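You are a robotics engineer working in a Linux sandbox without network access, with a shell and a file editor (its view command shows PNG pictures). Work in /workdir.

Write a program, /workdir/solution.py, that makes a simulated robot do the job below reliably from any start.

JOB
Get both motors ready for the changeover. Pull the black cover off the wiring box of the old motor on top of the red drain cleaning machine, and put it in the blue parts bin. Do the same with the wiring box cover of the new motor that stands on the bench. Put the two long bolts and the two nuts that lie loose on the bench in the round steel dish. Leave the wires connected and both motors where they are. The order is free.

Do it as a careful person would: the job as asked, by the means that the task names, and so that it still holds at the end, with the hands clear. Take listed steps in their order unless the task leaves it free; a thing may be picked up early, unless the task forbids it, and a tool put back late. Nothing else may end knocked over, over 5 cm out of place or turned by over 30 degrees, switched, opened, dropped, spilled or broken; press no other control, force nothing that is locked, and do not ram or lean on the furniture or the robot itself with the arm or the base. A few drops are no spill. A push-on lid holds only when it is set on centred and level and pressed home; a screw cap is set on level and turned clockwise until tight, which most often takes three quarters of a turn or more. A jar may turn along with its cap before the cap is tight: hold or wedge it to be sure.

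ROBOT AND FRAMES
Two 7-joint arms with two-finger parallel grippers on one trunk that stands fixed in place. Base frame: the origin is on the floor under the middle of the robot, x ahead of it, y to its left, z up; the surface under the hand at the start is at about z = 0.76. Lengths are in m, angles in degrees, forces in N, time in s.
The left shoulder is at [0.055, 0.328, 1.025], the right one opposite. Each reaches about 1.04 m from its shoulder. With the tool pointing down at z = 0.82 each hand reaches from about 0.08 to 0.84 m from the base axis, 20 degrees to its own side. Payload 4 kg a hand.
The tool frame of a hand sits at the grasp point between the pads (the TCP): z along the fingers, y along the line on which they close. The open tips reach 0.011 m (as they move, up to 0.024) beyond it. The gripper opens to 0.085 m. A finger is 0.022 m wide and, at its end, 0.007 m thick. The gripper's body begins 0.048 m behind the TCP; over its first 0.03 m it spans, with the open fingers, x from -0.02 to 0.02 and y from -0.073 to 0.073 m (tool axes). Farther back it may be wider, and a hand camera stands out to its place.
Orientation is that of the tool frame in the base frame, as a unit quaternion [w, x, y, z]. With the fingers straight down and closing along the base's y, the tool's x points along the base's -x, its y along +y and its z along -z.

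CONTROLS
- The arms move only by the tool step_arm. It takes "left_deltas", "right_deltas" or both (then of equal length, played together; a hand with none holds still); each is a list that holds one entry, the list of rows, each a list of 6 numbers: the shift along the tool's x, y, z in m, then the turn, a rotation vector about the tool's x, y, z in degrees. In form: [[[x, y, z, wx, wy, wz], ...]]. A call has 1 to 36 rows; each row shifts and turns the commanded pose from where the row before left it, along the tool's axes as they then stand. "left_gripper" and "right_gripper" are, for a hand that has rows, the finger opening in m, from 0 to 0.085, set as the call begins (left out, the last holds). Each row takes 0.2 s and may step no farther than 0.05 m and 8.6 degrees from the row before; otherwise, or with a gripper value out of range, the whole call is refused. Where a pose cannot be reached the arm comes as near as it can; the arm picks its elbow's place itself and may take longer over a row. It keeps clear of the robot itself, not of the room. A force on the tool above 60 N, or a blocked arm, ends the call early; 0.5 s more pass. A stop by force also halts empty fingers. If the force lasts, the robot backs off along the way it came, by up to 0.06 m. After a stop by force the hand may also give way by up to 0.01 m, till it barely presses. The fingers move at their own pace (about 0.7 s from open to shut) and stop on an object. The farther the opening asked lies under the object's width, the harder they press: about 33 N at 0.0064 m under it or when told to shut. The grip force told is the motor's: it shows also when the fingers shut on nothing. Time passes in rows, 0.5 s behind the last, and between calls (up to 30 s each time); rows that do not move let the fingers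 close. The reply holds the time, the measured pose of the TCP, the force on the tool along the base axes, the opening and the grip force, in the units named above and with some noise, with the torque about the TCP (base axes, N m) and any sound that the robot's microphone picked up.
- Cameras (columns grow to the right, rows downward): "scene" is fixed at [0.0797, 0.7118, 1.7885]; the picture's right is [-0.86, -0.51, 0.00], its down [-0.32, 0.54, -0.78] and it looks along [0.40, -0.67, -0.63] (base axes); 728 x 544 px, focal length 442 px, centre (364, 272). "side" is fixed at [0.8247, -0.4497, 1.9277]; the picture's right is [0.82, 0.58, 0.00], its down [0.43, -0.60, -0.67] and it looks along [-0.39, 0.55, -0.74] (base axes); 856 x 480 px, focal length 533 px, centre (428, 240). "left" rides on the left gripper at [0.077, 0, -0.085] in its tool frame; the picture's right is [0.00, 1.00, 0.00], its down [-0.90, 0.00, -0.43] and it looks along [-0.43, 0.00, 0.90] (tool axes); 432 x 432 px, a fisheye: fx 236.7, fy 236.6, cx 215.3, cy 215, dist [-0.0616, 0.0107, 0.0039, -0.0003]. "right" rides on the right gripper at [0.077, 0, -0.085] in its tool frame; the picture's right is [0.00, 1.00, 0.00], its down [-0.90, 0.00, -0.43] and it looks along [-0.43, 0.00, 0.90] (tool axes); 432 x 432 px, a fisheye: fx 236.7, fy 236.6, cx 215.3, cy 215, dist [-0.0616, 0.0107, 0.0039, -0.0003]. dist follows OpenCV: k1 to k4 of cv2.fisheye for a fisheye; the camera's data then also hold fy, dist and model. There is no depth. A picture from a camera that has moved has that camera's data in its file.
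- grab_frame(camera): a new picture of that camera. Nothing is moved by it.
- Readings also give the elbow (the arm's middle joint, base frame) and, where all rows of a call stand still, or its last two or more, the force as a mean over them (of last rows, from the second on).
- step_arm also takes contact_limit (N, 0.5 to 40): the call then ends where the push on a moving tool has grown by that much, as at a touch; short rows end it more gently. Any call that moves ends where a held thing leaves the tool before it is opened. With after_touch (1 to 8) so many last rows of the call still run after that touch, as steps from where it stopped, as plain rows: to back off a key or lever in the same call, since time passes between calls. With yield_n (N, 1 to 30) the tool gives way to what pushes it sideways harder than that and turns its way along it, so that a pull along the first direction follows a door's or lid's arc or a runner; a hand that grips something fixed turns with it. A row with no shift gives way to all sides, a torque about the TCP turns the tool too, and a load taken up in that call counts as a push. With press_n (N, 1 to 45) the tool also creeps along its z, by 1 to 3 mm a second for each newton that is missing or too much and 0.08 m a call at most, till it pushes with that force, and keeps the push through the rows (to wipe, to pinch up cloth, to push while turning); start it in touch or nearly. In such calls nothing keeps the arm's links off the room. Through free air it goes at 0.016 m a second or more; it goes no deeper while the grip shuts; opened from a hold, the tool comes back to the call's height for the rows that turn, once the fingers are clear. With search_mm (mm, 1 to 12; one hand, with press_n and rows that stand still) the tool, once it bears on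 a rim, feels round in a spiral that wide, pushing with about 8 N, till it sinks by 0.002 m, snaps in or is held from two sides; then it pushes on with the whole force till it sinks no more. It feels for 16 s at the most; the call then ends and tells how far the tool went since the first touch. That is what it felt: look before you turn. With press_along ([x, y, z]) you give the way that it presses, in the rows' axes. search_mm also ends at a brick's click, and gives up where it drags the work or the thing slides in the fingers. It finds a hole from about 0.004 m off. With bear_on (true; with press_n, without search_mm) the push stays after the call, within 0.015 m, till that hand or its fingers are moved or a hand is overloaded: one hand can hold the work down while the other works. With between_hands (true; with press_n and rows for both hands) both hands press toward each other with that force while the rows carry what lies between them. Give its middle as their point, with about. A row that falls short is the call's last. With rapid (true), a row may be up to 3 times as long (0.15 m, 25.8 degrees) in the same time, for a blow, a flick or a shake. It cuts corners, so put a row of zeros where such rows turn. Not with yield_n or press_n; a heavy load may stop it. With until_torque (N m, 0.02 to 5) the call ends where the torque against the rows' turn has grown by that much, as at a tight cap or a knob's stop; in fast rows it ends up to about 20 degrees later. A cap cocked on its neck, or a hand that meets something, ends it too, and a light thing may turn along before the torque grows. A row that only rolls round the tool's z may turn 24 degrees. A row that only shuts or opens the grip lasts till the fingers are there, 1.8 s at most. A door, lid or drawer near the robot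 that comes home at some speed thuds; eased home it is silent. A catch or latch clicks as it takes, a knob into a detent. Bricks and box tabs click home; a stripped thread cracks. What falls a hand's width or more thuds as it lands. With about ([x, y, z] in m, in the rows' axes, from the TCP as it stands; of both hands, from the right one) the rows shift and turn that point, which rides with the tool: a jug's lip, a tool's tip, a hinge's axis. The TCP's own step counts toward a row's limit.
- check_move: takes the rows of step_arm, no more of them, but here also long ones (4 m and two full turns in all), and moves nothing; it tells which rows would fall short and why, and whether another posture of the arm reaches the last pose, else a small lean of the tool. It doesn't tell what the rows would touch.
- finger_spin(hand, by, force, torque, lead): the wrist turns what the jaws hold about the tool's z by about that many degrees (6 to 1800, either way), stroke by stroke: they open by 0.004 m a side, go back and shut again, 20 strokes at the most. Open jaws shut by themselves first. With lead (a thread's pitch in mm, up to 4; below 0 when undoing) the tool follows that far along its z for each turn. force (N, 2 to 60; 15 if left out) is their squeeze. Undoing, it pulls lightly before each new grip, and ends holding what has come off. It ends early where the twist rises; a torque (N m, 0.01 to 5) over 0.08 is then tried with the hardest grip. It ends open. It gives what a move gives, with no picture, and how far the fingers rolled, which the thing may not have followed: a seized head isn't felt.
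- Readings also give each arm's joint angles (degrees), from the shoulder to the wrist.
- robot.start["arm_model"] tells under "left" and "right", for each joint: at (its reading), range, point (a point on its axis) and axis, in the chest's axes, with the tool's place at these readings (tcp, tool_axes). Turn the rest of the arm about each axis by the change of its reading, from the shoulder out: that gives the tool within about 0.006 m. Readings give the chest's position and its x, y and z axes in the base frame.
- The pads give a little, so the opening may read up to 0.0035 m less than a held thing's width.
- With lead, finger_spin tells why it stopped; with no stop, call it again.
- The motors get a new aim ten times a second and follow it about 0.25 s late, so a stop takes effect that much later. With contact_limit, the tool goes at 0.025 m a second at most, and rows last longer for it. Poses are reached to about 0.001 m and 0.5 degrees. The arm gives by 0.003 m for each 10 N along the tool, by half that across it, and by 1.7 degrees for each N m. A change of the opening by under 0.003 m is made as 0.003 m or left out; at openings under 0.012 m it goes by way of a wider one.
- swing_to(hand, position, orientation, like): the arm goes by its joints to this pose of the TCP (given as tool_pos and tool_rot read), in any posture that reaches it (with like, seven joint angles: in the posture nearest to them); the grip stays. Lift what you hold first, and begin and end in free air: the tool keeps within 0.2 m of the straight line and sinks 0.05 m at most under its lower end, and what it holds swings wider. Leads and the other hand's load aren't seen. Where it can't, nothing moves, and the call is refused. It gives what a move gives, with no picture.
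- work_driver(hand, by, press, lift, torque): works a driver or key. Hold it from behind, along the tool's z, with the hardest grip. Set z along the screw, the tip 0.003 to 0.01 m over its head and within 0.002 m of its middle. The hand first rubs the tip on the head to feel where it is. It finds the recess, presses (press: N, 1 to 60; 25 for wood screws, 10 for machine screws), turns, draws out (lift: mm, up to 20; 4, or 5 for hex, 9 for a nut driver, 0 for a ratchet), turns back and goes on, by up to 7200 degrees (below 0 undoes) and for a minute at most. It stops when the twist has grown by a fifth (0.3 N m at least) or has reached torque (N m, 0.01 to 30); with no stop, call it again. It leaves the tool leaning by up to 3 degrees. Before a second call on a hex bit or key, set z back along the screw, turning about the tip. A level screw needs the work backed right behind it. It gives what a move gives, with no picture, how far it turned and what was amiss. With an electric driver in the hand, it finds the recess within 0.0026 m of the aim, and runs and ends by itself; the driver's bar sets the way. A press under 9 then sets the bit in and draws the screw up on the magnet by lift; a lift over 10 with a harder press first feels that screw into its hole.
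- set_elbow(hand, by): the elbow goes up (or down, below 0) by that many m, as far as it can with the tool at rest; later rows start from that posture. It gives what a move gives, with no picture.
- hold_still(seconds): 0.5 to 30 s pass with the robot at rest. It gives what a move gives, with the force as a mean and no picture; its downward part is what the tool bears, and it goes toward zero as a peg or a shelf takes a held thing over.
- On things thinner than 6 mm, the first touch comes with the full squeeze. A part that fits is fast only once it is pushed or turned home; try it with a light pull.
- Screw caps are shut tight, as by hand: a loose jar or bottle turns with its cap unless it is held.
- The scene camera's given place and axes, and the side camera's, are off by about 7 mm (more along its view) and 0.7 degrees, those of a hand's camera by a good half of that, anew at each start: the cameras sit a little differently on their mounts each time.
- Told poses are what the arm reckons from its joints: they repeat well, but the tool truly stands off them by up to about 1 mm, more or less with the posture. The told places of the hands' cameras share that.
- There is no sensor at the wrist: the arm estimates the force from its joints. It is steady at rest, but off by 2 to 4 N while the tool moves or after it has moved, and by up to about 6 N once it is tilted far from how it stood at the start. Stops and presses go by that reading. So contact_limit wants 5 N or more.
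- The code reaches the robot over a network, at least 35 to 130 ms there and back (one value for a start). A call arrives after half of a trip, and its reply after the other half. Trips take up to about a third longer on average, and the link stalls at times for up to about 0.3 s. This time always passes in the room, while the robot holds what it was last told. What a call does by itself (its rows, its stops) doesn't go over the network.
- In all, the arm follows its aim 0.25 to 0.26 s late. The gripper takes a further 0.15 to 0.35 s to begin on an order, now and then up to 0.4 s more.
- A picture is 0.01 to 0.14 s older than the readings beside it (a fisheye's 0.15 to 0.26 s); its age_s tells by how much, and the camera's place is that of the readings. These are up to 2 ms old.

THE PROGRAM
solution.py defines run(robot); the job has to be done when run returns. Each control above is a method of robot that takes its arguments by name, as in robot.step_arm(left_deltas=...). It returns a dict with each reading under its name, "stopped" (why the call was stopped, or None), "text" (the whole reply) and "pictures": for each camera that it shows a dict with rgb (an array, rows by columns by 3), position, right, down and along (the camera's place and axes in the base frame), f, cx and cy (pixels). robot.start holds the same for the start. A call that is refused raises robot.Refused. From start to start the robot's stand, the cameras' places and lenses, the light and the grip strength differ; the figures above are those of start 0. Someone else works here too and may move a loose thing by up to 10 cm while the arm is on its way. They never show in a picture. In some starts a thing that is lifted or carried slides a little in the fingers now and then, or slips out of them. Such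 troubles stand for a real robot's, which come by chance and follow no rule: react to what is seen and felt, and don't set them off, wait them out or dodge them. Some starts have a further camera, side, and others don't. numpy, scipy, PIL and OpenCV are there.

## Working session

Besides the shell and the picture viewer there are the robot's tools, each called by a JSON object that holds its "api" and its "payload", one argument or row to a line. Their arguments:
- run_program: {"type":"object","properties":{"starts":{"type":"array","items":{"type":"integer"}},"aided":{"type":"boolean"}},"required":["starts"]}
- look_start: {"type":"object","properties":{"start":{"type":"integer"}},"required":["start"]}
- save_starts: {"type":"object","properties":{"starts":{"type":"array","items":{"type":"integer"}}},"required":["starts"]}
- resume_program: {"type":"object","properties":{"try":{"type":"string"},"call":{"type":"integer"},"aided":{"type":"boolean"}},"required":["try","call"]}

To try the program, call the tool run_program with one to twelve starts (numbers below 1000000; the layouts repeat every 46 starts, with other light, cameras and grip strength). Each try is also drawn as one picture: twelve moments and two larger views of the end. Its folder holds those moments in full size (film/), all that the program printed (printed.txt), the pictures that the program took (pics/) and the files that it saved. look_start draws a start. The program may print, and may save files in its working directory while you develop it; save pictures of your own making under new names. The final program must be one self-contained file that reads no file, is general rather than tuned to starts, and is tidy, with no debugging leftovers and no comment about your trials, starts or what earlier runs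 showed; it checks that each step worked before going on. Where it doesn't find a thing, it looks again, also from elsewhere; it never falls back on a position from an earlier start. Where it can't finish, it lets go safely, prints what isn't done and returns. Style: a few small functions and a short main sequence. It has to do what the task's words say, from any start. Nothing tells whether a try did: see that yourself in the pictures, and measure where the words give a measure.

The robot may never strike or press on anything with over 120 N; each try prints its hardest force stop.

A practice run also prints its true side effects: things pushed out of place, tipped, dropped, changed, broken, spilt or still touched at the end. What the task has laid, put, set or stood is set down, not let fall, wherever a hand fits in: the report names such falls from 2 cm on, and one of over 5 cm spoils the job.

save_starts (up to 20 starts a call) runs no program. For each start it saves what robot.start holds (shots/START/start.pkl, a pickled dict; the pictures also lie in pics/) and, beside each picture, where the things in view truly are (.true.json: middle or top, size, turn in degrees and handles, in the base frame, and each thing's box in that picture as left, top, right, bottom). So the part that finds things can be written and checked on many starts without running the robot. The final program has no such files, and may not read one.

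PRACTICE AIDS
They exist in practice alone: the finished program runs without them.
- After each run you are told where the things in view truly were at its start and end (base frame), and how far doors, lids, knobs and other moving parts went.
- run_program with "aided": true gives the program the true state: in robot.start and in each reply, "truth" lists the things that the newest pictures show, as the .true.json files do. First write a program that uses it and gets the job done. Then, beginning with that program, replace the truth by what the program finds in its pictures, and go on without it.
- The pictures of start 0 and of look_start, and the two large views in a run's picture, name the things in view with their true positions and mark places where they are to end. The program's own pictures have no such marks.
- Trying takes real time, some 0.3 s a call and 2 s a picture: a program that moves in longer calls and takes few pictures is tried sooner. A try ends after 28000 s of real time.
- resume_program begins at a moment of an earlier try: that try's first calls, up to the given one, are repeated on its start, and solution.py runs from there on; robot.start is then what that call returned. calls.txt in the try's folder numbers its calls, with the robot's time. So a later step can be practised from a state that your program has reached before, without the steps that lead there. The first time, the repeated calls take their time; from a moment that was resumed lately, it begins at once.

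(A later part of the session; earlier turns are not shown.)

```bash
cd /workdir && ls runs/037_start111 runs/037_start111/film; sed -n 1,200p solution.py
```

```text
runs/037_start111:
calls.txt
film
film.png
pics
printed.txt
solution.py

runs/037_start111/film:
00_0s.png
01_15s.png
02_40s.png
03_57s.png
04_76s.png
05_94s.png
06_119s.png
07_142s.png
08_167s.png
09_198s.png
10_260s.png
11_295s.png
"""Takes both wiring box covers to the parts bin, and the loose bolts and nuts to the dish."""
import itertools
from collections import namedtuple

import cv2
import numpy as np
from scipy import ndimage
from scipy.spatial.transform import Rotation

BENCH = 0.76
X, Y, Z = np.eye(3)
OPEN = 0.085
SHOULDER, REACH = np.array([0.055, 0.328, 1.025]), 0.85  # of the left arm, with its fingers down

Pose = namedtuple("Pose", "pos rot")
Thing = namedtuple("Thing", "kind x y yaw")


# ---------------------------------------------------------------- geometry

def unit(v):
    v = np.asarray(v, float)
    return v / (np.linalg.norm(v, axis=-1, keepdims=True) + 1e-12)


def turn(axis, degrees):
    return Rotation.from_rotvec(np.multiply.outer(np.radians(degrees), axis)).as_matrix()


def angle_between(a, b):
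    return np.degrees(Rotation.from_matrix(a.T @ b).magnitude())


def carried(pose, points):
    """Points given in the pose's own frame, in the base frame."""
    return pose.pos + np.asarray(points) @ pose.rot.T


def compose(outer, inner):
    return Pose(carried(outer, inner.pos), outer.rot @ inner.rot)


def inverse(pose):
    return Pose(-pose.pos @ pose.rot, pose.rot.T)


def shifted(pose, by):
    return Pose(pose.pos + by, pose.rot)


def on_bench(places):
    return np.c_[places[:, :2], np.full(len(places), BENCH)]


def placed(thing):
    return Pose(np.array([thing.x, thing.y, BENCH]), turn(Z, thing.yaw))


def block(low, high, count=2):
    """A grid of points that fills a box."""
    return np.array(list(itertools.product(*np.linspace(low, high, count).T)))


def outline(*corners, count=8):
    """Points along a polyline, each with the line's direction there."""
    corners = np.array(corners, float)
    share = (np.arange(count)[:, None] + 0.5) / count
    return np.concatenate([np.stack([a + share * (b - a), np.tile(unit(b - a), (count, 1))], 1)
                           for a, b in zip(corners, corners[1:])])


def arc(centre, u, v, degrees):
    return outline(*(centre + np.outer(np.cos(np.radians(degrees)), u) + np.outer(np.sin(np.radians(degrees)), v)),
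                   count=1)


def moved(edges, pos, rot):
    """An outline at one pose or at each of many."""
    out = (edges.reshape(-1, 3) @ np.swapaxes(rot, -1, -2)).reshape(rot.shape[:-2] + edges.shape)
    out[..., 0, :] += pos[..., None, :]
    return out


def meets(eye, lines, boxes):
    """Which sight lines meet any of the boxes; x, y and z run along the first of three axes."""
    eye, per_metre, met = np.float32(eye), np.ascontiguousarray(1 / (lines + 1e-9), np.float32), False
    for low, high in np.float32(boxes)[..., None, None]:
        a, b = (low - eye) * per_metre, (high - eye) * per_metre
        met = met | (np.minimum(a, b).max(0, initial=0) < np.maximum(a, b).min(0))
    return met


def best_fit(score, guess, spread, tries=1200, rounds=9):
    """Coarse-to-fine random search; score(candidates, scale) gets a scale that falls from 1."""
    rng = np.random.default_rng(0)
    best = np.atleast_2d(np.array(guess, float))
    for scale in 0.55 ** np.arange(rounds):
        seeds = best[rng.integers(len(best), size=tries)]
        batch = np.vstack([best, seeds + rng.uniform(-1, 1, seeds.shape) * spread * scale])
        marks = score(batch, scale)
        best = batch[np.argsort(-marks)[:max(6, int(40 * scale))]]
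    return best[0], marks.max()


# ---------------------------------------------------------------- shapes, each in its own frame

# A cover's x runs along its length, its y across it and its z out of its face, where its origin is.
COVER_HALF = np.array([0.0595, 0.04, 0.0])
COVER_DEPTH = 0.007
CORNERS = np.array([[1, 1, 0], [1, -1, 0], [-1, -1, 0], [-1, 1, 0], [1, 1, 0]])
COVER_EDGES = outline(*(COVER_HALF - [0.001, 0.0015, 0]) * CORNERS, count=24)
COVER_FACE = np.stack([outline(*(COVER_HALF - inset) * CORNERS)[:, 0] for inset in np.arange(0.005, 0.016, 0.002)], 1)
COVER_LEAN = turn(Y, 12) @ np.column_stack([Y, -Z, -X])
COVER_ON_MOTOR = Pose(np.array([0.0, 0.0, 0.103]), COVER_LEAN)
COVER_ON_MACHINE = Pose(np.array([0.0, 0.0, 0.501]), turn(X, 13) @ COVER_LEAN)
TUBE_RADIUS = 0.014
MACHINE_TUBES = np.concatenate([
    outline([-0.038, 0.2, 0.018], [-0.038, -0.18, 0.018], count=24),
    outline([-0.038, -0.2, 0.06], [-0.038, -0.148, 0.555], count=24),
    outline([-0.038, -0.1, 0.37], [-0.038, 0.09, 0.414], count=24),
    outline([-0.02, 0.168, 0.018], [0.112, 0.168, 0.018], [0.114, 0.132, 0.24], count=12)])

BIN_FLOOR = 0.004
DISH_RADIUS, DISH_RIM, DISH_FLOOR = 0.059, 0.034, 0.011
DISH_EDGES = arc([0, 0, DISH_RIM], DISH_RADIUS * X, DISH_RADIUS * Y, np.arange(0, 361, 6))

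# Each thing as boxes, given by their lowest and highest corner.
BOXES = {"bin": [([-0.118, 0.068, 0], [0.117, 0.076, 0.125]), ([-0.118, -0.076, 0], [0.117, -0.068, 0.125]),
                 ([0.107, -0.075, 0], [0.117, 0.075, 0.125]), ([-0.114, -0.075, 0], [-0.108, 0.075, 0.066]),
                 ([-0.113, -0.072, 0], [0.113, 0.072, BIN_FLOOR])],
         "motor": [([0.003, -0.057, 0.1], [0.06, 0.057, 0.137]), ([-0.005, -0.057, 0.064], [0.05, 0.057, 0.1]),
                   ([0.097, -0.14, 0.06], [0.127, -0.085, 0.09])]
         + [([0.112 - x, -0.084, 0.075 - z], [0.112 + x, 0.086, 0.075 + z])
            for x, z in ((0.07, 0.022), (0.052, 0.052), (0.022, 0.07))],
         "machine": [([-0.055, -0.22, 0], [0.3, 0.21, 0.58]), ([-0.09, -0.32, 0], [0, -0.1, 0.4])],
         "dish": [([-x, -y, 0.024], [x, y, DISH_RIM]) for x, y in 0.062 * turn(Z, np.arange(9, 90, 12))[:, :2, 0]],
         "cover": [(-COVER_HALF - COVER_DEPTH * Z, COVER_HALF)],
         "bolt": [([-0.029, -0.01, 0], [0.029, 0.01, 0.017])],
         "nut": [([-0.009, -0.009, 0], [0.009, 0.009, 0.008])]}


def flank(inside, outside, along):
    """Three points on a part's edge and three on the bench beside them."""
    return [[np.add(point, share * np.array(along)) for share in (-1, 0, 1)] for point in (inside, outside)]


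PART_SHAPES = {
    "bolt": np.array([flank([x, s * 0.0015, 0.009], [x, s * 0.011, 0.009], 0.005 * X)
                      for x in (-0.02, -0.007, 0.007, 0.02) for s in (-1, 1)]
                     + [flank([s * 0.025, 0, 0.009], [s * 0.037, 0, 0.009], 0.0015 * Y) for s in (-1, 1)]),
    "nut": np.array([flank([0.006, 0, 0.006], [0.014, 0, 0.004], 0.002 * Y) @ turn(Z, a) for a in range(0, 360, 45)])}


def room(points, things):
    """The least room between any of the points and any of the things, taken as solid down to the bench."""
    gaps = [1.0]
    for thing in things:
        local = carried(inverse(placed(thing)), points)
        gaps += [np.maximum([*low[:2], -1] - local, local - high).max(1).min()
                 for low, high in BOXES[thing.kind] if high[2] > BIN_FLOOR]
    return min(gaps)


def tip_reach(width):
    """How far the finger tips stand beyond the TCP at an opening."""
    return np.sqrt(0.057 ** 2 - (width / 2 - 0.005) ** 2) - 0.033


def hand_blocks(width):
    """The gripper, wrist and camera as boxes in the tool frame."""
    half, tip = width / 2, tip_reach(width)
    return [([-0.011, half, tip - 0.038], [0.011, half + 0.011, tip]),
            ([-0.011, -half - 0.011, tip - 0.038], [0.011, -half, tip]),
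            ([-0.02, half - 0.004, tip - 0.06], [0.02, half + 0.033, tip - 0.036]),
            ([-0.02, -half - 0.033, tip - 0.06], [0.02, -half + 0.004, tip - 0.036]),
            ([-0.02, -0.074, -0.09], [0.02, 0.074, -0.044]),
            ([-0.038, -0.038, -0.3], [0.038, 0.038, -0.095]),
            ([-0.052, -0.018, -0.115], [-0.03, 0.018, -0.08]),
            ([0.035, -0.008, -0.12], [0.068, 0.008, -0.1]),
            ([0.066, -0.016, -0.108], [0.092, 0.016, -0.081]),
            ([0.035, -0.046, -0.168], [0.072, 0.046, -0.138])]


# ---------------------------------------------------------------- seeing

def sample(image, at):
    flat = at.reshape(-1, at.shape[-2], 2).astype(np.float32)
    return cv2.remap(image, flat, None, cv2.INTER_LINEAR).reshape(at.shape[:-1] + image.shape[2:])


def seen_mean(values, seen):
    """The mean of what can be seen, marked down where that is little."""
    return (values * seen).sum(-1) / (0.85 * seen.sum(-1) + 0.15 * seen.shape[-1])


def ramp(value, low, high):
    return np.clip((value - low) / (high - low), 0, 1).astype(np.float32)


class View:
```

View /workdir/runs/037_start111/film.png

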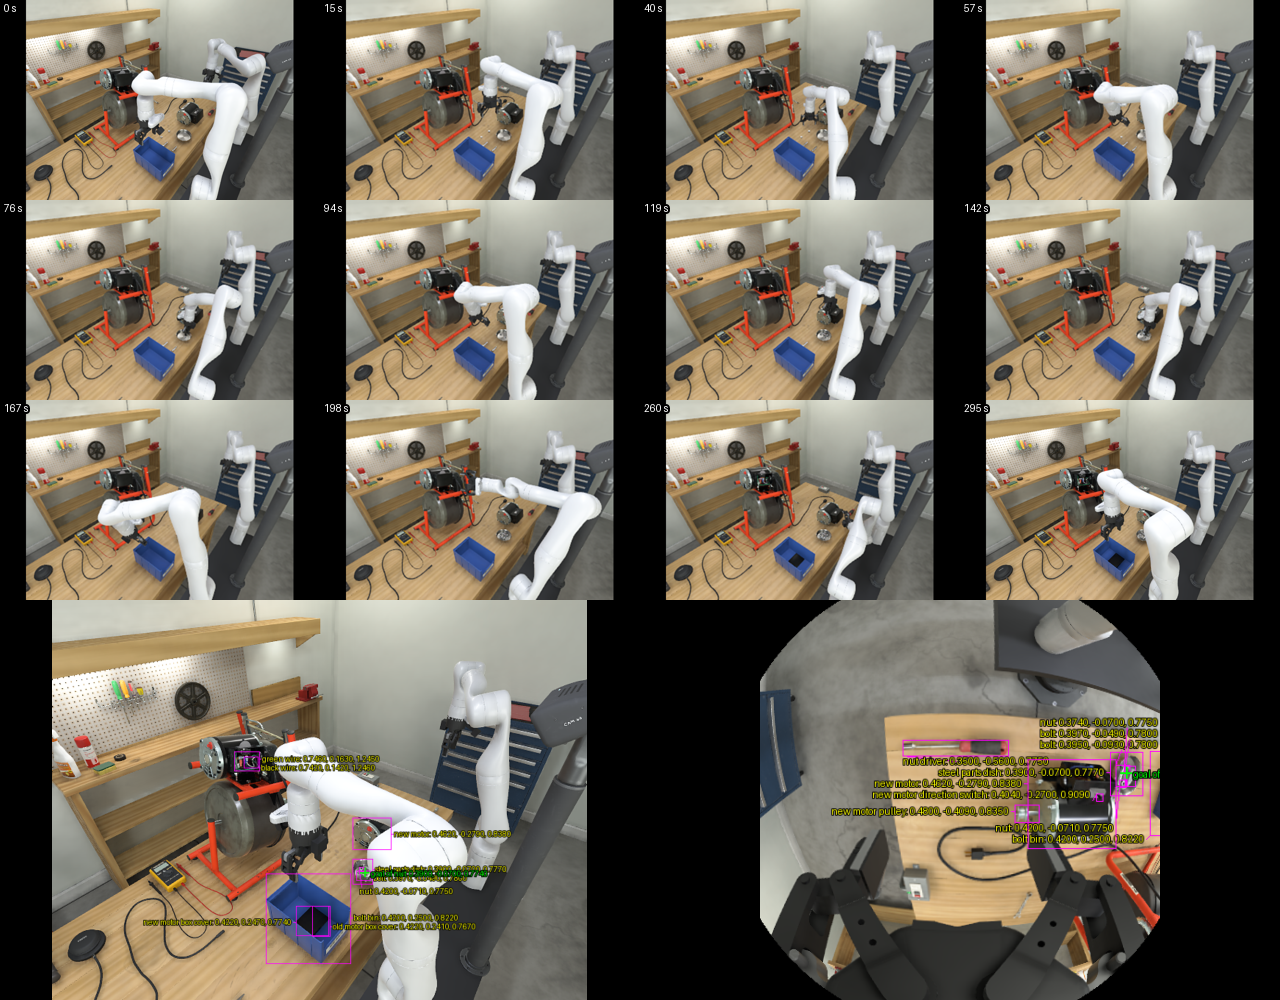

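```bash
cd /workdir && cmp solution.py runs/037_start111/solution.py && echo same
```

```text
same
```

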